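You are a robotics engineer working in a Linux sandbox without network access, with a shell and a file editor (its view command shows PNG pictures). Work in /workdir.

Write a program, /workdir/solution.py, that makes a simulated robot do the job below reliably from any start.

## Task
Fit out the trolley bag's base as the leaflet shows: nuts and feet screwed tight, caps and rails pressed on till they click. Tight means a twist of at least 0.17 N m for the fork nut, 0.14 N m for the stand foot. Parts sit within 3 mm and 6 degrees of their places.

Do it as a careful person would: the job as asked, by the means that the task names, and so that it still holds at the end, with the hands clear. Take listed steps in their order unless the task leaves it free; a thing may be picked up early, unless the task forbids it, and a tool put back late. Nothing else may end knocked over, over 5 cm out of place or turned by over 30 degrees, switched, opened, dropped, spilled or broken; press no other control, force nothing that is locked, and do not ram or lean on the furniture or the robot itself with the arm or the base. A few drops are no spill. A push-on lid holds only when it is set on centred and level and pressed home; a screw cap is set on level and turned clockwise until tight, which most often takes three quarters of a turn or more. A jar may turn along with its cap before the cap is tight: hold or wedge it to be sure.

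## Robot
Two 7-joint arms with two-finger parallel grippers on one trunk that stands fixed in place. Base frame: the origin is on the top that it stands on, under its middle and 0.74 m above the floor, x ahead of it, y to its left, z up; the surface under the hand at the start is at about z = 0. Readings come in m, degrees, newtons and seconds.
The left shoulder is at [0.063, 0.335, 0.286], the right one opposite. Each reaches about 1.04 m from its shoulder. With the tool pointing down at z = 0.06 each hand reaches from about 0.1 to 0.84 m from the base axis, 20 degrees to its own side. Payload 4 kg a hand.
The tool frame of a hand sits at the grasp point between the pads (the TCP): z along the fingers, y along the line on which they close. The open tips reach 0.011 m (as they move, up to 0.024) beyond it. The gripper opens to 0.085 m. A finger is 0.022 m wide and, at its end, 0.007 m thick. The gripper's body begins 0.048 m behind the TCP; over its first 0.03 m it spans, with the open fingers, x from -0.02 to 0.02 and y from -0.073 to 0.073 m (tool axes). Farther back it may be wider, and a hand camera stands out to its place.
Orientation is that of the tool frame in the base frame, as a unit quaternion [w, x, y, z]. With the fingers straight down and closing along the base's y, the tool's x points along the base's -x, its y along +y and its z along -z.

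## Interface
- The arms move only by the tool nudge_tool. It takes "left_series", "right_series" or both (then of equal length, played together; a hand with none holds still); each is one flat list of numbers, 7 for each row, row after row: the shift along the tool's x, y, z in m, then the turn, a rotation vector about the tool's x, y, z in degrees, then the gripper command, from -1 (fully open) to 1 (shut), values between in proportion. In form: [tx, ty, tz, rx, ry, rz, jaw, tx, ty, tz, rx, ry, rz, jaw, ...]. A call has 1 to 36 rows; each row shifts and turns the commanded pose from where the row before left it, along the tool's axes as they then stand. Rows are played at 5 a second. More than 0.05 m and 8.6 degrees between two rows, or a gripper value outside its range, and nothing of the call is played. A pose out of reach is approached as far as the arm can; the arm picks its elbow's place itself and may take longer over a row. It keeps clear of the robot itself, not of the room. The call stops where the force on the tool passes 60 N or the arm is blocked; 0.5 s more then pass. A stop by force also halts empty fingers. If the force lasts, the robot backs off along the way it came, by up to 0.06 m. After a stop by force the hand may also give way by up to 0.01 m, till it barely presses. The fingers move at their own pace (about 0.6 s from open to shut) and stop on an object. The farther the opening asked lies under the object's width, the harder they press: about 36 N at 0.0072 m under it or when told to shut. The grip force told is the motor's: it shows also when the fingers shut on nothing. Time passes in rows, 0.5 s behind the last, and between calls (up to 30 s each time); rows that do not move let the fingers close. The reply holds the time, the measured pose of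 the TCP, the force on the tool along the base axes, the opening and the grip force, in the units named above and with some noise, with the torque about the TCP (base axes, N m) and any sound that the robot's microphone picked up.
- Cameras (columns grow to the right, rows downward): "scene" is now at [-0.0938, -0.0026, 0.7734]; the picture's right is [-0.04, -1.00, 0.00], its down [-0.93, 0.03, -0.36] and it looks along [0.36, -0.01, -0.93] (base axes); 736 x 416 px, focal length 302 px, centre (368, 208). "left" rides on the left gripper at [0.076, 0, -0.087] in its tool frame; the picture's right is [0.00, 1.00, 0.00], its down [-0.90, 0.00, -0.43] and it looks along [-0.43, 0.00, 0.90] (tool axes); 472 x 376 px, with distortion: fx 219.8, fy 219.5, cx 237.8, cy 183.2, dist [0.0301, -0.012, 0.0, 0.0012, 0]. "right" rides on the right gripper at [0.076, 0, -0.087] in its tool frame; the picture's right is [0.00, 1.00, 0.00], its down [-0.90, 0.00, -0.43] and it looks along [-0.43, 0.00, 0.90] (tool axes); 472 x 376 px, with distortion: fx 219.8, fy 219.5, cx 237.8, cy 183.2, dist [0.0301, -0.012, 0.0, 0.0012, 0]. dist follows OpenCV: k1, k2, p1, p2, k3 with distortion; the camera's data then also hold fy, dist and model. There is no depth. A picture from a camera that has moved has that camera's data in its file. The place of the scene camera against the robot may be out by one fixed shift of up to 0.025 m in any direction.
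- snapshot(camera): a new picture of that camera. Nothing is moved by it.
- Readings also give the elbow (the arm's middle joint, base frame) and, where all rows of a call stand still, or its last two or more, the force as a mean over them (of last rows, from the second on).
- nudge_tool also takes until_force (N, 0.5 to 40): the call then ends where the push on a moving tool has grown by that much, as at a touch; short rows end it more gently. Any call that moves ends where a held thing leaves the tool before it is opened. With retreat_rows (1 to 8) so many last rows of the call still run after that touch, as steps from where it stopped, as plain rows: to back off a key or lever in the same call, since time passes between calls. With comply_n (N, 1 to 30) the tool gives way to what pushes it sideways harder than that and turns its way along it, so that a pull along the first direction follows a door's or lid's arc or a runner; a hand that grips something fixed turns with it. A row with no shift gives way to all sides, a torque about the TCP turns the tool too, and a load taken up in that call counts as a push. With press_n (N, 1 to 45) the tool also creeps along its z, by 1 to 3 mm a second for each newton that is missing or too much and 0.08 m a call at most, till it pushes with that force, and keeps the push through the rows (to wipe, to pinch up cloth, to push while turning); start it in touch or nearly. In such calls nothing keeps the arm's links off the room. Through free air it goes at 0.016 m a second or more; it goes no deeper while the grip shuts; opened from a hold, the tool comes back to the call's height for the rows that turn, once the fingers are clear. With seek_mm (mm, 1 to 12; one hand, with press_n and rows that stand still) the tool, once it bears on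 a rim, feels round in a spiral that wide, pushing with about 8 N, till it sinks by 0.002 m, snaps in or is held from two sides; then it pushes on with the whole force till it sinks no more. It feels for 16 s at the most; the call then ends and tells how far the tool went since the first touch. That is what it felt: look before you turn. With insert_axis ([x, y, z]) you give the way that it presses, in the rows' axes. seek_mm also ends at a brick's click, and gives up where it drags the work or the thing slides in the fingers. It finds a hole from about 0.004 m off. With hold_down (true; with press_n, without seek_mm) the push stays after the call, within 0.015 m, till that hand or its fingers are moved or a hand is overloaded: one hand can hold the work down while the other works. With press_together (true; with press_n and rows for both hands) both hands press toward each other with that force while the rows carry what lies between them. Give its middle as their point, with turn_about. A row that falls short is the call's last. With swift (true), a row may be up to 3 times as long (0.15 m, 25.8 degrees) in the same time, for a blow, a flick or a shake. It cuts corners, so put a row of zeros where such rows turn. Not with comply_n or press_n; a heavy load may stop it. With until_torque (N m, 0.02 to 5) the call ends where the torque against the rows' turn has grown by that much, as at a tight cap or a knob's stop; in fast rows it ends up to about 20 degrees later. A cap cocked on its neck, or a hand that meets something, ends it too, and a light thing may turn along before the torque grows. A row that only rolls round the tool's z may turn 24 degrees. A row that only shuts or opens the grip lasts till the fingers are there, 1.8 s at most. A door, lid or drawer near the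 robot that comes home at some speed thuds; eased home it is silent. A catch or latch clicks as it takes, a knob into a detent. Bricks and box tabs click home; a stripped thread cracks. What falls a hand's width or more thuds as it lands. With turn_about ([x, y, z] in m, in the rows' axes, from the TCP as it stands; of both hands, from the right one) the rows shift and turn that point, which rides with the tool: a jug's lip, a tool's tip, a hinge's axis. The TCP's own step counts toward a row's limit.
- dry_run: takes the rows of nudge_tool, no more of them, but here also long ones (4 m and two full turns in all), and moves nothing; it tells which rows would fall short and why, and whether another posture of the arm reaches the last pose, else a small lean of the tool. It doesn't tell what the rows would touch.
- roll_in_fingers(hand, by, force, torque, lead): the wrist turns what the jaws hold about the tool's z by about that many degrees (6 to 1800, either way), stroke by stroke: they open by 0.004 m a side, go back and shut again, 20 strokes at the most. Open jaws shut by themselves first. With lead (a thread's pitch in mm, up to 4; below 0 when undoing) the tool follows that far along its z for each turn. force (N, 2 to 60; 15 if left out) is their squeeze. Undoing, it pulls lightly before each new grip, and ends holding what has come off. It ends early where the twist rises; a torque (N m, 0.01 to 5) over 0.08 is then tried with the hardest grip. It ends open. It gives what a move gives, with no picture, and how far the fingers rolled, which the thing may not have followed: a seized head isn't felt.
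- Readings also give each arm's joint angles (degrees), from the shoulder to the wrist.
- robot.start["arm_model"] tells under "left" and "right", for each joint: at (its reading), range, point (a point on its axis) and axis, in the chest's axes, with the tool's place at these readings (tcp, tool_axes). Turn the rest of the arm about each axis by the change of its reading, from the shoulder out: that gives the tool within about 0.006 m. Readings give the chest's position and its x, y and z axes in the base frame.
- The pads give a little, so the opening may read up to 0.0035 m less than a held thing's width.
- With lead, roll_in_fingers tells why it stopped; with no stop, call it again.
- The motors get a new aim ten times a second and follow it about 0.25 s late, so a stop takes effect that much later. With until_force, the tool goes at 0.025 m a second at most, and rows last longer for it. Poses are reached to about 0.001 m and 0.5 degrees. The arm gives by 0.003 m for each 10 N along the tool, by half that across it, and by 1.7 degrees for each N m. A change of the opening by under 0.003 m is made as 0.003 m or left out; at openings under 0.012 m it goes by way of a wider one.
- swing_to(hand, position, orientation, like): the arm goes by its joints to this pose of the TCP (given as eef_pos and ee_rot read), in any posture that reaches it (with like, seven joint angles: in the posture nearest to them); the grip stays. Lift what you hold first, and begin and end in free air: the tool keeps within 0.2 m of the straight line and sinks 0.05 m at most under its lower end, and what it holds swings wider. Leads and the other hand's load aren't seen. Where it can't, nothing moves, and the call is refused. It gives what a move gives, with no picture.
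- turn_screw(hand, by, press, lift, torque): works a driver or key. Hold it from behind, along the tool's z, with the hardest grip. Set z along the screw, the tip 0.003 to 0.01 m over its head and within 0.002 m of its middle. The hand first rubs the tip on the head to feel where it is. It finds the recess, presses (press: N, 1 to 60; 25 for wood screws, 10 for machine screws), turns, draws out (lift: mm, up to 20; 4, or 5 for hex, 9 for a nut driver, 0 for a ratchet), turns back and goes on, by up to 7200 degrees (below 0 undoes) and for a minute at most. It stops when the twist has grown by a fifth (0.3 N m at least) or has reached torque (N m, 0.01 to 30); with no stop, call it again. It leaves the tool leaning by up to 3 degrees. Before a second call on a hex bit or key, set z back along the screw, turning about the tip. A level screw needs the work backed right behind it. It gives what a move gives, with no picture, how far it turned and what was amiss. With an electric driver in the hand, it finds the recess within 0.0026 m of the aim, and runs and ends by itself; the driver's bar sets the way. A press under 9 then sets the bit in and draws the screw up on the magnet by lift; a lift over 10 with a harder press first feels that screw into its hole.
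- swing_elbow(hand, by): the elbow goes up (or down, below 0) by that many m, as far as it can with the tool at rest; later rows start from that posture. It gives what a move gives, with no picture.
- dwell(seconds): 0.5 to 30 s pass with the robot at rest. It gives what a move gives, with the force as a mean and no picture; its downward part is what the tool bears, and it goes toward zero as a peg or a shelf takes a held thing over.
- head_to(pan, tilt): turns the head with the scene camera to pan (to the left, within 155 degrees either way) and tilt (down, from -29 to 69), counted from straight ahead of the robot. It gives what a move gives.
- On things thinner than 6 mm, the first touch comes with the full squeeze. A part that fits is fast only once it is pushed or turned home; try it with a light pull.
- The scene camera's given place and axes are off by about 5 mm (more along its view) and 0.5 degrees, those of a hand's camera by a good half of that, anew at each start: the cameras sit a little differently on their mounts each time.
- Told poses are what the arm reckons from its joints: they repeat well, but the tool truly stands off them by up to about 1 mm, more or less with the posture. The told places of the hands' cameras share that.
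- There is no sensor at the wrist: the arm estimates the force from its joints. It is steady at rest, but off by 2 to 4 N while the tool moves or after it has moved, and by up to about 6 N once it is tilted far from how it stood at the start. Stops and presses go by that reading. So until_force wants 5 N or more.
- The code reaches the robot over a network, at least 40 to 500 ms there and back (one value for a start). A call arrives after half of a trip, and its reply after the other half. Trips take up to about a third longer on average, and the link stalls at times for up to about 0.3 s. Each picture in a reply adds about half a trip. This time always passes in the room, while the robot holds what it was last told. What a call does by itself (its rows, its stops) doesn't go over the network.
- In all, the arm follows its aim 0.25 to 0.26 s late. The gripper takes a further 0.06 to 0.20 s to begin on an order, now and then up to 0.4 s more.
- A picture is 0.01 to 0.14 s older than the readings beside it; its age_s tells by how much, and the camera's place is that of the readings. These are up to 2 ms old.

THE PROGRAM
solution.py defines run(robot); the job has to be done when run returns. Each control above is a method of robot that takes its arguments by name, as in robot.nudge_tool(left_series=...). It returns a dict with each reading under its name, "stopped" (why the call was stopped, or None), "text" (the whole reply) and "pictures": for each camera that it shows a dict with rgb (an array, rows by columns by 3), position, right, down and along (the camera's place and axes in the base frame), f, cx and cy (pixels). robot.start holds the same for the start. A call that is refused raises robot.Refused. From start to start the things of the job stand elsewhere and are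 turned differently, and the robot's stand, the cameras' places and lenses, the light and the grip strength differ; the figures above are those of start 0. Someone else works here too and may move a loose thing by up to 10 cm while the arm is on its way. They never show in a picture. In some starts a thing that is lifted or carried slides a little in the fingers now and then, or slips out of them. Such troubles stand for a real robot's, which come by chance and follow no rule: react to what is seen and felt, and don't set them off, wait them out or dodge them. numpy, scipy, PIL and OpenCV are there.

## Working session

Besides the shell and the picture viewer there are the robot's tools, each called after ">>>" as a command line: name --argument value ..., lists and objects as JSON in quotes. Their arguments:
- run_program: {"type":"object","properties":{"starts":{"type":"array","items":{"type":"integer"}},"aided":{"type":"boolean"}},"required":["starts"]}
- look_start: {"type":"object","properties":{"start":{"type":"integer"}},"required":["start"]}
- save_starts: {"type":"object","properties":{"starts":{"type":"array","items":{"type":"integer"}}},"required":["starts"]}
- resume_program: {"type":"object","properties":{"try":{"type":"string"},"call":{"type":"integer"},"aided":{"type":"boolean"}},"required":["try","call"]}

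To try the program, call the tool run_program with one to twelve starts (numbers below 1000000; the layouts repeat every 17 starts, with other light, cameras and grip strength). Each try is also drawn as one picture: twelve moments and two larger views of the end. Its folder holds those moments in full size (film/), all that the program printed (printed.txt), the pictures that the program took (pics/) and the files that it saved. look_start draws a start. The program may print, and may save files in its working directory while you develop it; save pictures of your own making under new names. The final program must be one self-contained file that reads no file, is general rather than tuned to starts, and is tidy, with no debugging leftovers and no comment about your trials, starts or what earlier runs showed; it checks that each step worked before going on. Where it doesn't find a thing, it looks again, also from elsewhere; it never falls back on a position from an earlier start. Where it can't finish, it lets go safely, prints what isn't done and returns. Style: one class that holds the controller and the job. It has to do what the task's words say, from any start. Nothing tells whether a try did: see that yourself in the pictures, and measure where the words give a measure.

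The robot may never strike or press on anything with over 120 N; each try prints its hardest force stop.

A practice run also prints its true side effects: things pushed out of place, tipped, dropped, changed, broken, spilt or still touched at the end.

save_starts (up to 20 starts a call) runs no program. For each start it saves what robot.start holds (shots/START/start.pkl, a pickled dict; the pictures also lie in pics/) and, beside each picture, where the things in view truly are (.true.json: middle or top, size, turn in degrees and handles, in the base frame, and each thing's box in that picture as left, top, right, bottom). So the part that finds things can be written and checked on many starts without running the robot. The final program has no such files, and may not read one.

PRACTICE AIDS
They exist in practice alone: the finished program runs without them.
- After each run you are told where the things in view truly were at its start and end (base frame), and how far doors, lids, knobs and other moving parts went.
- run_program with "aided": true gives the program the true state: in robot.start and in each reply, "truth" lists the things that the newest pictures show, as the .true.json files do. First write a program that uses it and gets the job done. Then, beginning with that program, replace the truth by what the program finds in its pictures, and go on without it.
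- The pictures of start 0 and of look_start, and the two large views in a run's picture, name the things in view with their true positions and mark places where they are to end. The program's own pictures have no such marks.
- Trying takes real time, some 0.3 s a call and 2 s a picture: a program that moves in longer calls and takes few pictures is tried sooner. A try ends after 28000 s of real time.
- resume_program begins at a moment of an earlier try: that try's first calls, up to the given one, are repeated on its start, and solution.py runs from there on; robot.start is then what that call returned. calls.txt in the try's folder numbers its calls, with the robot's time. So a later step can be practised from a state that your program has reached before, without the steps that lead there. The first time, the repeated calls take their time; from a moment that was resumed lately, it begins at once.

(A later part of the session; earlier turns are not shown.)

```bash
cd /workdir && sed -n 1000,1400p solution.py
```

```text
CELLS = np.mgrid[-0.33:0.24:0.02, -0.61:0.62:0.02, 0:1].T[0]


class Stuck(Exception):
    """A step that didn't work."""


class Fitter:
    """Drives the robot through the job, and keeps what is known of the pan, the slots and the loose parts."""

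    def __init__(self, robot):
        self.robot = robot
        self.state = dict(robot.start)
        self.arms = {hand: make_arm(robot.start["arm_model"][hand], robot.start["chest position"]) for hand in HANDS}
        self.jaws = dict.fromkeys(HANDS, OPEN)
        self.aims = {hand: self.tool(hand) for hand in HANDS}
        self.parked = set()
        self.resting = {hand: self.links(hand, self.ranked_postures(hand, self.park_pose(hand))[0][1])
                        for hand in HANDS}
        self.mounts = {camera: np.eye(4) for camera in (*HANDS, "scene")}
        self.offsets = {hand: (self.tool(hand) @ CAMERA)[:3, 3] - robot.start["pictures"][hand]["position"]
                        for hand in HANDS}
        self.pan = self.room = None
        self.slots = make_slots()
        self.parts = []
        self.unseen = np.ones(CELLS.shape[:2])
        self.held = None
        self.clicks = self.bumps = 0
        self.failures = []

    # ------------------------------------------------------------ talking to the robot

    def call(self, control, **arguments):
        """Works a control, keeps the readings, and minds clicks, hard stops and a part that slips away."""
        try:
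            reply = getattr(self.robot, control)(**arguments)
        except self.robot.Refused as refusal:
            raise Stuck(str(refusal)) from None
        self.state.update(reply)
        self.clicks += bool(re.search(r"heard:.*(snap|click)", reply["text"]))
        self.bumps += bool(re.search("passed its limit|was blocked", reply["stopped"] or ""))
        if self.held and self.width(self.held.hand) < max(0.002, self.held.width - 0.008):
            self.lose()
        return reply

    def lose(self):
        held, self.held = self.held, None
        self.aims[held.hand] = self.tool(held.hand)
        self.suspect(self.tool(held.hand)[:3, 3])
        raise Stuck(f"the {held.kind.name} slipped out of the fingers")

    def tool(self, hand):
        axes = Rotation.from_quat(np.roll(self.state[hand + "_ee_rot"], -1)).as_matrix()
        return pose_of(self.state[hand + "_eef_pos"], axes)

    def joints(self, hand):
        return np.array(self.state[hand + "_joint angles"])

    def width(self, hand):
        return self.state[hand + "_gripper_width"]

    def note_aim(self, hand, pose):
        """Notes where the arm is told to be. It lands a little off each time, so one reading only nudges that."""
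        tool = self.tool(hand)
        distance, angle = apart(pose, tool)
        self.aims[hand] = twisted(pose, 0.15 * twist_between(pose, tool)) if distance < 3 * MM and angle < 2 else tool

    def play(self, hand, rows, **options):
        """Plays rows of a shift, a turn and an opening."""
        self.parked.discard(hand)
        for first in range(0, len(rows), 36):
            batch = np.array(rows[first:first + 36], float)
            self.jaws[hand] = batch[-1, 6]
            batch[:, 6] = np.clip(1 - 2 * batch[:, 6] / OPEN, -1, 1)
            reply = self.call("nudge_tool", **{hand + "_series": batch.ravel().tolist()}, **options)
            if reply["stopped"]:
                break
        return reply

    def slide(self, hand, goal, step=0.025, opening=None, **options):
        """Moves in a straight line; returns why it stopped short, if it did."""
        start = self.aims[hand]
        change = inverse(start) @ goal
        spin = rotation_vector(change)
        count = max(1, math.ceil(max(np.linalg.norm(change[:3, 3]) / step, np.degrees(np.linalg.norm(spin)) / 8)))
        opening = self.jaws[hand] if opening is None else opening
        rows = [[*rotation(-spin * k / count) @ change[:3, 3] / count, *np.degrees(spin) / count, opening]
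                for k in range(count)]
        stopped = self.play(hand, rows, **options)["stopped"]
        way = twist_between(start, goal)
        got = twist_between(start, self.tool(hand))[:3] @ way[:3] / (way[:3] @ way[:3] + 1e-12)
        self.note_aim(hand, twisted(start, way * got) if stopped else goal)
        return stopped

    def feel(self, hand, goal, step=0.005):
        """Moves in a straight line till something is touched; returns how far short of the goal it ends."""
        way = unit(goal[:3, 3] - self.aims[hand][:3, 3])
        self.slide(hand, goal, step, until_force=TOUCH)
        return (goal[:3, 3] - self.tool(hand)[:3, 3]) @ way

    def press(self, hand, force):
        """Pushes along the fingers with that force, with the grip shut."""
        self.play(hand, [[0] * 7] * 5, press_n=force)
        self.aims[hand] = self.aims[hand] @ shift(z=(inverse(self.aims[hand]) @ self.tool(hand))[2, 3])

    def grip(self, hand, opening):
        return self.play(hand, [[0] * 6 + [opening]])

    # ------------------------------------------------------------ what is in the way

    def things(self, but=None):
        """The shapes and poses of the loose and the mounted parts."""
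        return ([(part.kind.shape, part.pose) for part in self.parts if part is not but]
                + [(slot.kind.shape, self.pan @ slot.pose) for slot in self.slots if slot.filled and slot is not but])

    def obstacles(self, but=None):
        bench = () if self.pan is None else (TABLE, PAN, STUDS, BOARD, HOLDERS)
        return [(shape, self.pan) for shape in bench] + self.things(but)

    def links(self, hand, joints):
        """The arm as capsules from its foot to its finger tips."""
        tool, (shoulder, elbow, wrist) = forward(self.arms[hand], joints)
        return [(shoulder * (1, 1, 0), shoulder, 0.055), (shoulder, elbow, 0.062), (elbow, wrist, 0.05),
                (wrist, carry(tool, -0.15 * Z), 0.045), (carry(tool, (0.015, 0, -0.13)), carry(tool, -0.04 * Z), 0.085)]

    def has_room(self, points, obstacles, gap):
        """Whether the points keep that far from all the obstacles."""
        points = points[points[:, 2] < TRAVEL_HEIGHT + gap]
        if not len(points):
            return True
        low, high = points.min(0), points.max(0)
        for shape, pose in obstacles:
            middle = carry(pose, shape.middle)
            near = np.linalg.norm(middle - middle.clip(low, high)) < shape.radius + gap
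            if near and gap_to(shape, pose, points, gap) < gap:
                return False
        return True

    def hand_has_room(self, tool, opening, obstacles, gap, back=0.0):
        """Whether the hand keeps that gap at the pose, and on its way there from farther back."""
        model, way = hand_model(round(opening / MM)), np.arange(0, back + MM, APPROACH / 3)[:, None, None] * Z
        return all(self.has_room(carry(tool, (points - way).reshape(-1, 3)), obstacles, gap + spare)
                   for points, spare in ((model.fingers, 0), (model.body, 0.003)))

    def arm_gap(self, hand, joints, other_links, body):
        """How much nearer the arm and these points of its hand might come to the robot itself or the furniture."""
        def furniture(points, least):
            return 1 if self.room is None else gap_to(BACKDROP, self.room, points, least + ROOMY) - least

        own = self.links(hand, joints)
        gaps = [along_segment(a, b, body).min() - radius for a, b, radius in MAST + other_links + own[:2]]
        gaps.append(furniture(body, 0.004))
        for index, (start, end, thickness) in enumerate(own[1:4]):
            spine, others = np.linspace(start, end, 8), MAST + other_links + own[:1] * (index == 2)
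            gaps += [spine[:, 2].min() - thickness - (0.05 if index == 2 else 0.11), furniture(spine, 0.06)]
            gaps += [along_segment(a, b, spine).min() - radius - thickness for a, b, radius in others]
        return min(gaps)

    def ranked_postures(self, hand, tool, start=None):
        """(cost, joints) of the postures that reach the pose, easiest first; the way from `start` counts too."""
        arm, swivels = self.arms[hand], np.arange(-60.0, 61, 15)
        joints = postures(arm, tool, swivels)
        spare = np.minimum(joints - arm.limits[:, 0], arm.limits[:, 1] - joints)
        rolls = np.abs(joints[:, [2, 4]])
        cost = (np.resize(np.abs(swivels), len(joints)) / 15 + (rolls / 60 + np.maximum(0, rolls - 110) / 4).sum(1)
                + (np.maximum(0, (20, 20, 20, 8, 20, 15, 20) - spare) / 4).sum(1) + 5 * (joints[:, 5] < 10))
        if start is not None:
            cost += np.abs(joints - start).max(1, initial=0) / 40
        return [(cost[k], joints[k]) for k in np.argsort(cost) if spare[k].min() > 1.5]

    def posture(self, hand, tool, opening, start=None, within=360):
        """The easiest posture for the pose that keeps clear, or None."""
        model = hand_model(round(opening / MM))
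        body = carry(tool, np.vstack([model.body, model.fingers[::8]]))
        for cost, joints in self.ranked_postures(hand, tool, start)[:3]:
            if start is None or np.abs(joints - start).max() < within:
                gap = self.arm_gap(hand, joints, self.resting[other_hand(hand)], body)
                if gap > 0:
                    return Bag(cost=cost, joints=joints, cramped=12 * max(0, 1 - gap / ROOMY) ** 2)
        return None

    def outline(self, hand):
        """Points on the hand and what it holds, in the tool frame."""
        model = hand_model(round(self.width(hand) / MM))
        load = [carry(self.held.in_hand, self.held.kind.skin)] if self.held and self.held.hand == hand else []
        return np.vstack([model.body, model.fingers[::4], *load])

    # ------------------------------------------------------------ getting about

    def raised(self, hand, tool, height=TRAVEL_HEIGHT):
        """The pose raised till the hand and its load are above that height."""
        return moved(tool, Z * max(0, height - carry(tool, self.outline(hand))[:, 2].min()))

    def swing_is_clear(self, hand, start, end):
        """Whether the arm can turn its joints from start to end, where it may be as cramped as it is at either."""
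        points, other = self.outline(hand), other_hand(hand)
        other_links, obstacles = self.links(other, self.joints(other)), self.obstacles()

        def cloud(joints):
            return carry(forward(self.arms[hand], joints)[0], points)

        least = min(0.008, *(self.arm_gap(hand, joints, other_links, cloud(joints)) - 0.004 for joints in (start, end)))
        for joints in np.linspace(start, end, 2 + int(np.abs(end - start).max() / 5))[1:]:
            body = cloud(joints)
            if (body[:, 2].min() < 0.09 or not self.has_room(body, obstacles, 0.015)
                    or self.arm_gap(hand, joints, other_links, body) < least):
                return False
        return True

    def swings(self, hand, start, goal, like=None):
        """Yields the postures at the pose to which the way is clear, of those like the given one."""
        for _, joints in self.ranked_postures(hand, goal, start if like is None else like)[:5]:
            if (like is None or np.abs(joints - like).max() < 100) and self.swing_is_clear(hand, start, joints):
                yield joints

    def swing(self, hand, goal, like=None):
        """Swings to the pose if there is a clear way; returns whether it got there."""
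        for joints in self.swings(hand, self.joints(hand), goal, like):
            self.parked.discard(hand)
            held = self.held
            try:
                self.call("swing_to", hand=hand, position=goal[:3, 3].tolist(), like=joints.tolist(),
                          orientation=np.roll(Rotation.from_matrix(goal[:3, :3]).as_quat(), 1).tolist())
            except Stuck:
                if held is not self.held:
                    raise
                continue
            self.note_aim(hand, goal)
            return self.is_at(hand, goal)
        return False

    def is_at(self, hand, pose, within=0.004):
        return apart(self.tool(hand), pose)[0] < within

    def lift(self, hand, height=TRAVEL_HEIGHT):
        """Raises the hand, drawing it in if the arm is at full stretch, or back along the fingers if it is cramped."""
        for _ in range(2):
            above = self.raised(hand, self.aims[hand], height)
            inward = unit((self.arms[hand].shoulder - above[:3, 3]) * (1, 1, 0))
            lifted = next((pose for pose in (moved(above, inward * way) for way in (0, 0.02, 0.05))
                           if self.ranked_postures(hand, pose)), None)
            if lifted is None or self.is_at(hand, above):
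                return
            self.slide(hand, lifted)
            if not self.is_at(hand, lifted, 0.015):
                self.slide(hand, self.aims[hand] @ shift(z=-APPROACH))

    def travel(self, hand, goal, like=None, make_way=True):
        """Lifts the hand clear, takes it over and lets it down to the pose. A load goes higher: it may hang askew."""
        if make_way:
            self.park(other_hand(hand))
        for height in TRAVEL_HEIGHT + np.array([0.03, 0.07, 0, 0.12] if self.held else [0, 0.05, 0.12]):
            self.lift(hand, height)
            if self.swing(hand, self.raised(hand, goal, height), like):
                break
        else:
            self.detour(hand, goal, like)
        if not self.is_at(hand, goal):
            self.slide(hand, goal)

    def detour(self, hand, goal, like):
        """Swings to above the pose by way of a stop in the open."""
        ends = [self.raised(hand, goal, TRAVEL_HEIGHT + more) for more in (0, 0.05)]
        stops = [shift(x, SIDES[hand] * y, 0.3) @ pointing_down(yaw)
                 for x, y in ((0.42, 0.3), (0.35, 0.05), (0.4, -0.2)) for yaw in (180, 90, -90)]
        for stop in stops:
            onward = [(joints, end) for joints in itertools.islice(self.swings(hand, self.joints(hand), stop), 2)
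                      for end in ends if next(self.swings(hand, joints, end, like), None) is not None]
            if onward and self.swing(hand, stop, onward[0][0]) and self.swing(hand, onward[0][1], like):
                return
        raise Stuck(f"the {hand} hand finds no clear way")

    def park_pose(self, hand):
        return shift(0.27, SIDES[hand] * 0.58, 0.33) @ pointing_down(SIDES[hand] * -60)

    def park(self, hand):
        if hand not in self.parked:
            self.travel(hand, self.park_pose(hand), make_way=False)
            self.parked.add(hand)
            self.resting[hand] = self.links(hand, self.joints(hand))

    # ------------------------------------------------------------ taking pictures

    def shoot(self, camera):
        """Takes a picture, and notes with it what of the robot may be in the way."""
        picture = self.call("snapshot", camera=camera)["pictures"][camera]
        position = picture["position"] + self.offsets.get(camera, 0 * Z)
        view = make_view({**picture, "position": position}, self.mounts[camera])
        view.tool = self.tool(camera) if camera in HANDS else None
        view.hands = [(hand_model(round(self.width(hand) / MM)).shape, self.tool(hand)) for hand in HANDS]
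        if self.held:
            view.hands.append((self.held.kind.shape, self.tool(self.held.hand) @ self.held.in_hand))
        view.links = MAST + [link for hand in HANDS
                             for link in self.links(hand, self.joints(hand))[:4 if hand == camera else 5]]
        return view

    def look(self, camera):
        view = self.shoot(camera)
        read_colours(view, self.pan, self.room)
        return view

    def in_sight(self, hand, joints, target):
        """Whether the robot itself leaves the hand's camera a free line to the target."""
        line = np.linspace((forward(self.arms[hand], joints)[0] @ CAMERA)[:3, 3], target, 20)
        return all(along_segment(a, b, line).min() > radius - 0.005
                   for a, b, radius in MAST + self.resting[other_hand(hand)] + self.links(hand, joints)[:3])

    def look_at(self, hands, target, distance, options):
        """Looks at the target from the easiest of the options, (cost, yaw, pitch); returns the view, or None."""
        best, sight_line = None, CAMERA[:3, :3] @ unit((0, -0.33, 1))
        for (cost, yaw, pitch), hand in itertools.product(sorted(options), hands):
            cost += 3 * (other_hand(hand) not in self.parked)
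            tool = pose_of(target) @ pointing_down(yaw, pitch) @ pose_of(-distance * sight_line - CAMERA[:3, 3])
            if (best and cost > best[0]) or not self.hand_has_room(tool, OPEN, self.obstacles(), 0.03):
                continue
            reach = self.posture(hand, tool, OPEN, self.joints(hand))
            cost += reach.cost + reach.cramped if reach else np.inf
            if (cost < (best[0] if best else np.inf) and self.in_sight(hand, reach.joints, target)
                    and self.posture(hand, self.raised(hand, tool), OPEN, reach.joints, 60)):
                best = cost, hand, tool, reach.joints
        if not best:
            return None
        _, hand, tool, joints = best
        if self.jaws[hand] < OPEN:
            self.lift(hand)
            self.grip(hand, OPEN)
        try:
            self.travel(hand, tool, joints)
        except Stuck:
            return None
        return self.look(hand)

    def overlook(self, hand, pose, like):
        """Looks at where the hand is to go, from higher up and, if there is room, from the side."""
        vantages = [self.raised(hand, pose @ shift(y=sideways)) for sideways in (0.05, -0.05)]
        vantages.sort(key=lambda vantage: apart(vantage, self.tool(hand))[0])
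        roomy = [vantage for vantage in vantages
                 if (reach := self.posture(hand, vantage, OPEN, like, 70)) and reach.cramped < 2]
        self.travel(hand, roomy[0] if roomy else self.raised(hand, pose), like)
        return self.look(hand)

    def descend(self, hand, pose):
        """Moves over the pose and down to it."""
        above = self.raised(hand, pose)
        if apart(above, pose)[0] > 0.02:
            self.slide(hand, above)
        self.slide(hand, pose, 0.018)
        if not self.is_at(hand, pose, 0.01):
            raise Stuck(f"the {hand} hand doesn't get down to its work")

    # ------------------------------------------------------------ finding the pan

    def find_pan(self):
        """Finds the pan roughly with the scene camera, with the arms out of the way and turning the head if need be."""
        for hand in HANDS:
            self.park(hand)
        pan, tilt = self.state["head pan, tilt"]
        for turned in (0, 20, -20):
            if turned:
                self.call("head_to", pan=pan + turned, tilt=tilt)
            view = self.shoot("scene")
            pose, view.matter = spot_pan(view), redness(view)
            if pose is not None:
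                belief = pose, stiffness((10, 10, 0.2, 0.05, 0.05, 3))
                return levelled(refine(PAN, pose, [view], (6, 3, 2), belief).pose)
        raise Stuck("the pan is not in sight")

    def lose_pan(self):
        """Breaks off the step and finds the pan anew. If it has moved, so have the parts on its board."""
        pan = self.find_pan()
        distance, angle = apart(pan, self.pan)
        if distance > 0.005 or angle > 2:
            self.pan, self.parts = pan, []
            self.unseen[:] = 1
        raise Stuck("the pan isn't where it was")

    def calibrate(self, hand):
        """Finds the pan and how the hand's camera sits, from views all round; returns the pan's pose and the views."""
        side, facing = SIDES[hand], heading(self.pan[:3, 3] - self.arms[hand].shoulder)
        close = [self.look_at([hand], self.pan[:3, 3], 0.24, [
            (abs(more) / 15 + abs(steeper) / 10, facing + side * yaw + more, pitch + steeper)
            for more in range(-45, 46, 15) for steeper in (0, -10, 10)])
            for yaw, pitch in ((-60, 0), (-150, 15), (-240, -10))]
        wide = [self.look_at([hand], carry(self.pan, (x, side * y, -0.027)), 0.33, [
            (abs(pitch - 10) / 15, yaw, pitch) for yaw in range(0, 360, 30) for pitch in (-20, -5, 10, 25)])
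            for x, y in ((0.1, 0.32), (-0.15, 0.2))]
        close, views = [view for view in close if view], [view for view in close + wide if view]
        if len(close) < 2:
            raise Stuck(f"the {hand} hand gets no view of the pan")
        belief, camera = (self.pan, stiffness((30, 30, 0.2, 0.05, 0.05, 5))), stiffness((2.5, 2.5, 5, 0.3, 0.3, 0.3))
        for view in views:
            view.matter = redness(view)
        fit = refine(PAN, self.pan, close, (30, 20, 12, 6), belief, camera=camera)
        for view in views:
            view.pose = view.told @ fit.mount
        fit = refine(PAN, fit.pose, views, (8, 4, 3, 2), belief, camera=camera)
        for view in views:
            view.matter = 1 - view.matter
        fit = refine(FITTED_PAN, fit.pose, views, (3, 2, 2), belief, camera=camera)
        if fit.share < 0.4:
            raise Stuck(f"the {hand} hand's camera doesn't make out the pan")
```

```bash
cd /workdir && sed -n 1400,1790p solution.py
```

```text
            raise Stuck(f"the {hand} hand's camera doesn't make out the pan")
        self.mounts[hand] = fit.mount
        return fit.pose, views

    def survey(self):
        """Finds the pan and the parts that lie in plain view."""
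        self.pan = self.room = self.find_pan()
        scene, pans, views = self.look("scene"), [], []
        for hand in HANDS:
            pan, seen = self.calibrate(hand)
            self.pan, pans, views = levelled(pan), pans + [pan], views + seen
        self.pan = self.room = levelled(np.mean(pans, axis=0))
        fixed, camera = (self.pan, stiffness([0.01] * 6)), stiffness((15, 15, 15, 0.5, 0.5, 0.5))
        scene.matter = redness(scene)
        refine(PAN, self.pan, [scene], (16, 8, 4, 2), fixed, camera=camera)
        scene.matter = None
        bench = make_shape(PAN.pieces + BOARD.pieces, spacing=5)
        self.mounts["scene"] = refine(bench, self.pan, [scene], (4, 2, 2), fixed, camera=camera).mount
        for view in (*views, scene):
            read_colours(view, self.pan, self.room)
        self.study([*views, scene])

    def sight_pan(self, slot, views):
        """The pan's pose as these views of a slot show it."""
        near = tuple(other for other in self.slots
                     if other.done and other is not slot and apart(other.pose, slot.pose)[0] < 0.1)
        others = [(part.kind.shape, part.pose) for part in self.parts] + [
            (other.kind.shape, self.pan @ other.pose) for other in self.slots if other.filled and other not in near]
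        red = [Bag(**{**vars(view), "matter": redness(view)}) for view in views]
        belief = self.pan, stiffness((3, 3, 0.6, 0.1, 0.1, 1))
        fits = [refine(assembly(near), self.pan, red, reaches, belief, others)
                for reaches in ((3, 2, 2), (12, 6, 3, 2))]
        fit = max(fits, key=lambda fit: fit.share - apart(fit.pose, self.pan)[0] / 0.1)
        if fit.share < 0.35:
            self.lose_pan()
        self.pan = levelled(fit.pose)
        if slot.kind in (WHEEL, PIN, AXLE_CAP):
            belief = fit.pose, stiffness((0.5, 0.5, 0.3, 0.05, 0.05, 0.2))
            plain = [Bag(**{**vars(view), "matter": None}) for view in views]
            fit = refine(assembly(tuple(slot.hosts), False), fit.pose, plain, (3, 2), belief, others)
        return fit.pose

    def standoff(self, slot, pan, views):
        """How far the views show the slot's part to stand out of its seat; None if it isn't there."""
        seat, way = pan @ slot.pose, pan[:3, :3] @ slot.way
        others = [(other.kind.shape, pan @ other.pose) for other in self.slots if other.filled and other is not slot]
        hold, plain = stiffness((0.6, 0.6, 0.6, 1, 1, 1)), [Bag(**{**vars(view), "matter": None}) for view in views]
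        fits = [refine(slot.kind.shape, start, plain, (2, 2), (start, hold), others)
                for start in (moved(seat, -way * out) for out in np.arange(0, 15, 2) * MM)]
        best = max(fits, key=lambda fit: fit.share + 0.15 * (fit is fits[0]))
        return (seat[:3, 3] - best.pose[:3, 3]) @ way if best.share > 0.3 else None

    def fit_held(self, view, guess, slides=(0, 3, -3, 6), tips=(0, 4, -4, 9, -9), grounded=False):
        """How the part lies between the fingers, sought from the guess after slides (mm) and tips (degrees).

        One picture doesn't tell its depth: a part on the ground is sought sideways, and a carried one downwards.
        """
        kind, best = self.held.kind, None
        riding = [Bag(**{**vars(view), "pose": inverse(view.tool) @ view.pose, "blind": None, "matter": None})]
        fingers = [(hand_model(round(self.width(self.held.hand) / MM)).shape, np.eye(4))]
        axes = aligning(Z, unit(-view.tool[2, :3] * (1, 0, 1) + 1e-6 * Z)) @ turn(Y, 90 * grounded)
        hold, pivot = stiffness((0.08, 0.1, 0.5, 0.1, 0.4, 0.1), axes), carry(guess, kind.shape.middle) * Z
        for slid, tipped in itertools.product(slides, tips):
            start = pose_of(pivot + axes[:3, 2] * slid * MM) @ turn(Y, tipped) @ pose_of(-pivot) @ guess
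            fit = refine(kind.shape, start, riding, (3, 2, 2), (start, hold), fingers, swell=0.5)
            distance, angle = apart(fit.pose, guess)
            fit.merit = fit.share - min(0.2, 0.018 * (distance / MM + angle))
            best = max(best or fit, fit, key=lambda fit: fit.merit)
            if best.merit > 0.75:
                break
        return best

    def sight_held(self, view, grounded=False, flips=()):
        """Finds anew how the part lies between the fingers; returns whether it is made out at all.

        If it doesn't show plainly where it was, it may have slid far, or be another way up.
        """
        held = self.held
        fits = [self.fit_held(view, held.in_hand, grounded=grounded)]
        if fits[0].share < 0.45 and not grounded:
            fits.append(self.fit_held(view, held.in_hand, range(0, 25, 4), range(-35, 36, 7)))
        if fits[0].share < 0.72:
            fits += [self.fit_held(view, turned_over(held.kind, held.in_hand, angle)) for angle in flips]
        best = max(fits, key=lambda fit: fit.merit)
        if best.share > (0.4 if best is fits[0] else 0.55):
            held.in_hand = best.pose
        return best.share > 0.27

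    # ------------------------------------------------------------ finding the parts

    def lacking(self, kind):
        """How many parts of the kind are neither known to lie somewhere nor mounted."""
        return (kind.count - sum(part.kind is kind for part in self.parts)
                - sum(slot.kind is kind and slot.filled for slot in self.slots))

    def showing(self, views, points, but=None):
        """The finest views that show most of the points, weighed for what lies there, and what may hide it."""
        middle, things = points.mean(0), self.things(but)
        others = [(PAN, self.pan)] + [(shape, pose) for shape, pose in things
                                      if np.linalg.norm(carry(pose, shape.middle) - middle) < 0.15]
        views = sorted((view for view in views if visible(view, points, others).mean() > 0.55),
                       key=lambda view: pixel_size(view, middle))[:3]
        views = [view for view in views if pixel_size(view, middle) < 2.2 * pixel_size(views[0], middle)]
        for view in views:
            weigh(view, things)
        return views, others

    def recognise(self, views, place, reach, kinds=KINDS, laid=0 * Z):
        """Adds and returns the part that lies near the place, if any; its z may be known to be `laid` one way."""
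        views, others = self.showing(views, place + 0.01 * np.array([0 * X, X, -X, Y, -Y]))
        kinds = [kind for kind in kinds if any(slot.kind is kind and not slot.filled for slot in self.slots)]
        fits = identify(views, place, self.pan, others, kinds, reach) if views and kinds else []
        part = max(fits, default=None, key=lambda fit: fit.score * (1 if self.lacking(fit.kind) > 0 else 0.85)
                   * (0.7 if fit.kind in LOOKALIKES and fit.pose[:3, 2] @ laid < -0.6 else 1))
        if part and plausible(part) and any(stands_out(part, view) for view in views):
            part.grain, part.visited, part.laid = pixel_size(views[0], place), False, laid
            self.parts.append(part)
            return part
        return None

    def recheck(self, part, views, closely):
        """Sees whether the part still lies as known, and learns more of it from views of a finer grain."""
        middle = middle_of(part)
        shown, others = self.showing(views, carry(part.pose, part.kind.skin[::3]), part)
        if not shown:
            return
        grain = pixel_size(shown[0], middle)
        if part.cradle is None:
            fit = examine(part.kind, part.pose, shown, self.pan, others, part.rest, slack=0.005)
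        else:
            fit = examine_cradle(part.kind, part.cradle, shown, self.pan, others)
        if not closely or grain > 0.7 * part.grain:
            if plausible(fit) and fit.share > min(0.55, part.share - 0.15) and grain < 1.2 * part.grain:
                vars(part).update(vars(fit))
                return
            if grain >= 1.2 * part.grain and fit.cover > 0:
                return
        self.parts.remove(part)
        found = self.recognise(views, middle, 0.016, laid=part.laid)
        poorer = found and found.share < min(0.55, part.share - 0.1) and found.score < 1.15 * fit.score
        if poorer and part.grain < np.inf:
            self.parts[-1] = part

    def study(self, views, closely=False):
        """Brings what is known of the loose parts up to date."""
        if has_moved(self.pan, views[-1]):
            self.lose_pan()
        for part in list(self.parts):
            self.recheck(part, views, closely)
        for kind, pose in CRADLES:
            place = carry(self.pan @ pose, kind.shape.middle)
            if self.lacking(kind) > 0 and all(np.linalg.norm(middle_of(part) - place) > 0.02 for part in self.parts):
                self.recognise(views, place, 0.004, [kind])
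        tried = []
        for view in views:
            while True:
                weigh(view, self.things())
                places = [place for place in blobs(view, self.pan)
                          if all(np.linalg.norm(place - old) > 0.015 for old in tried)]
                if not places:
                    break
                tried.append(places[0])
                self.recognise(views, places[0], 0.036)
        cells = self.cells()
        for view in views:
            seen = visible(view, cells, [(PAN, self.pan)] + self.things())
            grains = np.linalg.norm(cells - view.pose[:3, 3], axis=1) / view.focal[0]
            missed = ramp(grains, 0.8 * MM, 4.5 * MM).clip(0.05)
            self.unseen *= np.where(seen, missed, 1).reshape(self.unseen.shape)

    def cells(self):
        cells = carry(self.room, CELLS.reshape(-1, 3))
        return np.c_[cells[:, :2], ground_under(self.pan, cells) + 0.01]

    def suspect(self, place):
        """Notes that a part may now lie anywhere, most likely near the place."""
        distance = np.linalg.norm((self.cells() - place)[:, :2], axis=1).reshape(self.unseen.shape)
        self.unseen += 0.2 + 3 / (1 + (distance / 0.1) ** 2)

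    def forget(self, kind):
        """Forgets the parts of the kind, and all doubtful ones, so that they are sought anew."""
        for part in [part for part in self.parts if part.kind is kind or part.share < 0.6]:
            self.parts.remove(part)
            self.suspect(part.pose[:3, 3])

    def search(self, kind, least):
        """Looks at doubtful parts and unseen places, at least so often, till all the parts of the kind are known."""
        remote = np.linalg.norm(np.maximum(np.abs(CELLS - (-0.03, 0, 0)) - (0.24, 0.46, 0), 0), axis=2)
        likely = np.clip(1 - remote / 0.2, 0.1, 1)
        for turn_number in range(14):
            if self.lacking(kind) <= 0 and turn_number >= least:
                return
            if turn_number % 5 == 0:
                self.study([self.look("scene")])
                continue
            cells = self.cells()
            chances = cv2.GaussianBlur(self.unseen * likely, (0, 0), 2).ravel()
            leads = [(chances.max(), cells[chances.argmax()], None)]
            leads += [(2 if self.lacking(part.kind) < 0 else 0.1 * (part.grain > MM), middle_of(part), part)
                      for part in self.parts if not part.visited]
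            _, place, part = max(leads, key=lambda lead: lead[0])
            if part:
                part.visited = True
            else:
                self.unseen *= np.where(np.linalg.norm(cells - place, axis=1) < 0.06, 0.4, 1).reshape(self.unseen.shape)
            view = self.look_at(HANDS, place, 0.2 if part else 0.26, [
                (abs(pitch) / 12, yaw, pitch) for yaw in range(0, 360, 30) for pitch in (-35, -15, 0, 20)])
            if view:
                self.study([view], closely=True)

    # ------------------------------------------------------------ planning grasps

    def jaw_room(self, tool, width, obstacles, own):
        """How wide the fingers may stand on their way to the pose, as (cost, opening), or None."""
        if not self.hand_has_room(tool, width, obstacles, 0.5 * MM):
            return None
        for cost, margin, gap in ((0, 16, 5), (0.7, 12, 3.5), (1.5, 8, 2.2), (3, 6, 1.2), (5, 4, 0.6)):
            opening = min(OPEN, width + margin * MM)
            if all(self.hand_has_room(moved(tool, Z * lift * MM), opening, obstacles + own, (lift + 0.4) * MM, APPROACH)
                   for lift in (gap, 0)):
                return cost, opening
        return None

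    def access(self, hand, options, width, obstacles, own=(), start=None, further=lambda tool: [], load=None):
        """The easiest of the options, (cost, tool pose), at which the hand can come in and grip that width.

        The arm must also get to the `further` poses from there, and a load must have room around it.
        """
        options = [(cost + 2 * sum(alike(tool, failed) for failed in self.failures), tool) for cost, tool in options]
        ranked = [(cost + effort, cost, tool) for cost, tool in options
                  for effort, _ in self.ranked_postures(hand, tool, start)[:1]]
        best = None
        for least, cost, tool in sorted(ranked, key=lambda entry: entry[0]):
            if best and least >= best.cost:
                break
            if load is not None and not self.has_room(carry(moved(tool, Z * 0.012), load), obstacles, 0.011):
                continue
            jaws = self.jaw_room(tool, width, obstacles, list(own))
            reach = jaws and self.posture(hand, tool, jaws[1], start)
            if not reach:
                continue
            back = tool @ shift(z=-APPROACH)
            above = moved(back, Z * max(0, TRAVEL_HEIGHT + 0.03 - back[2, 3]))
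            onward = [moved(tool, Z * TRAVEL_HEIGHT), back, above, *further(tool)]
            reaches = list(itertools.takewhile(
                bool, (self.posture(hand, pose, jaws[1], reach.joints, 95) for pose in onward)))
            if len(reaches) == len(onward):
                cost += jaws[0] + reach.cost + max(other.cramped for other in (reach, *reaches))
                cost += 4 * (not self.in_sight(hand, reach.joints, tool[:3, 3]))
                if not best or cost < best.cost:
                    best = Bag(cost=cost, hand=hand, tool=tool, opening=jaws[1], joints=reach.joints)
        return best

    def pick_poses(self, part, grasp, near):
        """(cost, tool pose) for taking the part with this grasp; given an earlier pick, only those near it."""
        tools = part.pose @ part.kind.twins @ grasp.pose
        return [(grasp.cost + lean / 12, tool) for lean, tool in zip(lean_of(tools), tools)
                if lean <= MAX_LEAN and (near is None or alike(tool, near.tool))]

    def picking(self, part, hand, grasp, options):
        """The easiest of the options for taking the part."""
        own = [(part.kind.shape, part.pose)]
        return self.access(hand, options, grasp.width, self.obstacles(part), own, self.joints(hand))

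    def placing(self, slot, hand, grasp, start=None, lean_limit=1):
        """The easiest way to bring a part so grasped into the slot."""
        def further(tool):
            rolls = (-65, -30, 30, 65) if slot.kind in TIGHT else ()
            return [self.before(slot, tool)] + [tool @ turn(Z, roll) for roll in rolls]

        tools = self.pan @ slot.pose @ slot.kind.twins @ grasp.pose
        inward = (slot.kind is AXLE_CAP) * (tools[:, :3, 0] @ self.way(slot) < 0)
        options = [(lean / 5 + 6 * hidden, tool) for lean, hidden, tool in zip(lean_of(tools), inward, tools)
                   if lean <= lean_limit + 30 * (slot.kind is WHEEL)]
        return options and self.access(hand, options, grasp.width, self.obstacles(slot), start=start, further=further)

    def way(self, slot):
        return self.pan[:3, :3] @ slot.way

    def before(self, slot, tool):
        """The pose drawn back along the slot's way till the part is free."""
        return moved(tool, -slot.free * self.way(slot))

    def stands(self, kind, grasp, rest):
        """(cost, tool pose) for setting the part down on that rest at the origin, upright or tipped within reason."""
        along = grasp.pose[:3, 2]
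        rest = max(kind.twins[:, :3, :3] @ rest, key=lambda down: down @ along)
        full, (most, crest) = angle_between(rest, along), righting(kind, rest, along)
        for lean in sorted({min(full, limit) for limit in (37, 45, 52, MAX_LEAN)}):
            tipped = full - lean
            if tipped > most:
                continue
            pose = aligning(turn(np.cross(rest, along), tipped)[:3, :3] @ rest if tipped else rest, -Z)
            pose[:3, 3] = -carry(pose, kind.shape.middle)
            part_low = carry(pose, kind.shape.corners)[:, 2].min()
            hand_low = min(carry(pose @ grasp.pose, hand_model(round(grasp.width / MM) + wider).fingers)[:, 2].min()
                           for wider in (0, 4))
            drop = max(0, part_low - hand_low + 0.7 * MM)
            height = carry(pose, kind.skin.mean(0))[2] - part_low + drop
            if drop < 4 * MM and (tipped < 12 or height < crest + 1.5 * MM):
                yield lean / 12 + tipped / 6 + drop / MM, moved(pose @ grasp.pose, Z * (drop - part_low))

    def staging(self, kind, hand, grasp, rest, but=None, start=None):
        """The easiest way to set a part so grasped down on that rest, where both hands can get at it."""
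        options = []
        for (cost, stand), place in itertools.product(self.stands(kind, grasp, rest), carry(self.pan, SPARE_PLACES)):
            one_sided = sum(not 0.23 < np.linalg.norm((place - arm.shoulder)[:2]) < 0.68 for arm in self.arms.values())
            place = pose_of((*place[:2], ground_under(self.pan, [place])[0]), self.pan[:3, :3])
            options += [(cost + 6 * one_sided, place @ turn(Z, yaw) @ stand) for yaw in range(0, 360, 30)]
        return options and self.access(hand, options, grasp.width, self.obstacles(but), start=start,
                                       load=carry(inverse(grasp.pose), kind.skin))

    def plan_direct(self, slot, part, hand, near):
        """Plans that take the part with a grasp that also brings it into the slot."""
        plans = []
        for grasp in part.kind.grasps:
            if (all(grasp.cost + 3 < plan.cost for plan in plans) and (options := self.pick_poses(part, grasp, near))
                    and (place := self.placing(slot, hand, grasp))
                    and (pick := self.picking(part, hand, grasp, options))):
                plans.append(Bag(cost=pick.cost + place.cost, part=part, grasp=grasp, pick=pick, rest=None))
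        return plans

    def plan_staged(self, part, hand, rest, near):
        """Plans that take the part only to set it down on that rest."""
        ranked = []
        for grasp in part.kind.grasps:
            options = self.pick_poses(part, grasp, near)
            if options and (costs := [cost for cost, _ in self.stands(part.kind, grasp, rest)]):
                ranked.append((min(costs) + min(cost for cost, _ in options), grasp, options))
        plans = []
        for least, grasp, options in sorted(ranked, key=lambda entry: entry[0]):
            if (sum(plan.cost < least + 8 for plan in plans) < 2 and len(plans) < 6
                    and (pick := self.picking(part, hand, grasp, options))
                    and (stage := self.staging(part.kind, hand, grasp, rest, part))):
                plans.append(Bag(cost=pick.cost + stage.cost, part=part, grasp=grasp, pick=pick, rest=rest))
        return plans

    def plan(self, slot, earlier=None):
        """How to take a part for the slot: straight there if possible, else to set it down more handily first.

        An earlier plan is only touched up: the hand keeps near where it was to go.
        """
        def cheapest(plans):
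            return min(plans, default=None, key=lambda plan: (
                plan.cost + 2 * (other_hand(plan.pick.hand) not in self.parked) + 8 * (plan.part.share < 0.5)))

        def staged(rest):
            return cheapest(plan for part, hand in pairs for plan in self.plan_staged(part, hand, rest, near))

        kind, near = slot.kind, earlier and earlier.pick
        pairs = [(part, hand) for part in self.parts if part.kind is kind for hand in ([near.hand] if near else HANDS)]
        best = cheapest(plan for part, hand in pairs for plan in self.plan_direct(slot, part, hand, near))
        if earlier:
            return best or (None if earlier.rest is None else staged(earlier.rest))
        if best and best.pick.cost > 9 and (easier := staged(kind.rests[0])) and easier.pick.cost + 5 < best.pick.cost:
            return easier
        return best or next(filter(None, map(staged, kind.rests)), None)

    def plan_shove(self, part):
        """The easiest way to push a part that no grasp gets at along the bench, to where it has more room; or None."""
        points, obstacles = carry(part.pose, part.kind.skin), self.obstacles(part) + [(BACKDROP, self.room)]
        middle, leans = points.mean(0), [np.eye(4)] + [turn(axis, angle) for axis in (X, Y) for angle in (-30, 30)]
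        options = []
        for yaw in range(0, 360, 30):
            way, across = turn(Z, yaw)[:3, :2].T
            crowded = sum(not self.has_room(points + way * SHOVE * share + Z * lift * MM, obstacles, (lift - 2) * MM)
                          for share, lift in ((0.25, 3), (0.5, 3), (0.75, 3), (1, 3), (1, 8), (1, 14), (1, 20)))
            outward = way @ unit(middle - carry(self.pan, 0.05 * X)) * (ground_under(self.pan, [middle])[0] == 0)
            rear = ((points - middle) @ way)[np.abs((points - middle) @ across) < 0.015].min()
            for spin, lean, height in itertools.product(range(0, 360, 90), leans, (0.003, 0.011)):
                tool = pointing_down(yaw + spin) @ lean @ shift(z=-tip_reach(0.008))
                fingers = carry(tool, hand_model(12).fingers)
                front = (fingers[fingers[:, 2] < np.ptp(points[:, 2])] @ way).max()
                tool = moved(tool, middle * (1, 1, 0) + way * (rear - front - 0.004)
                             + Z * (points[:, 2].min() + height - fingers[:, 2].min()))
                blocked = sum(not self.hand_has_room(moved(tool, way * SHOVE * share), 0.012, obstacles, MM)
                              for share in (0.3, 0.6, 0.9, 1.2))
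                options.append((4 * (crowded + blocked) + 3 * outward + lean_of(tool) / 10 + height / 0.003, tool, way))
        accesses = [self.access(hand, [option[:2] for option in options], 0, self.obstacles(), start=self.joints(hand))
                    for hand in HANDS]
        best = min(filter(None, accesses), default=None, key=lambda access: access.cost)
        if best:
            best.part, best.way = part, next(way for _, tool, way in options if tool is best.tool)
        return best

    # ------------------------------------------------------------ taking and setting down

    def take(self, slot, plan):
        """Looks closely at the part and grips it; returns the plan as it then stands, or None if it came to nothing."""
        hand, near, wide = plan.pick.hand, plan.pick.tool @ shift(z=-APPROACH), max(0.05, plan.pick.opening)
        self.failures.append(plan.pick.tool)
```

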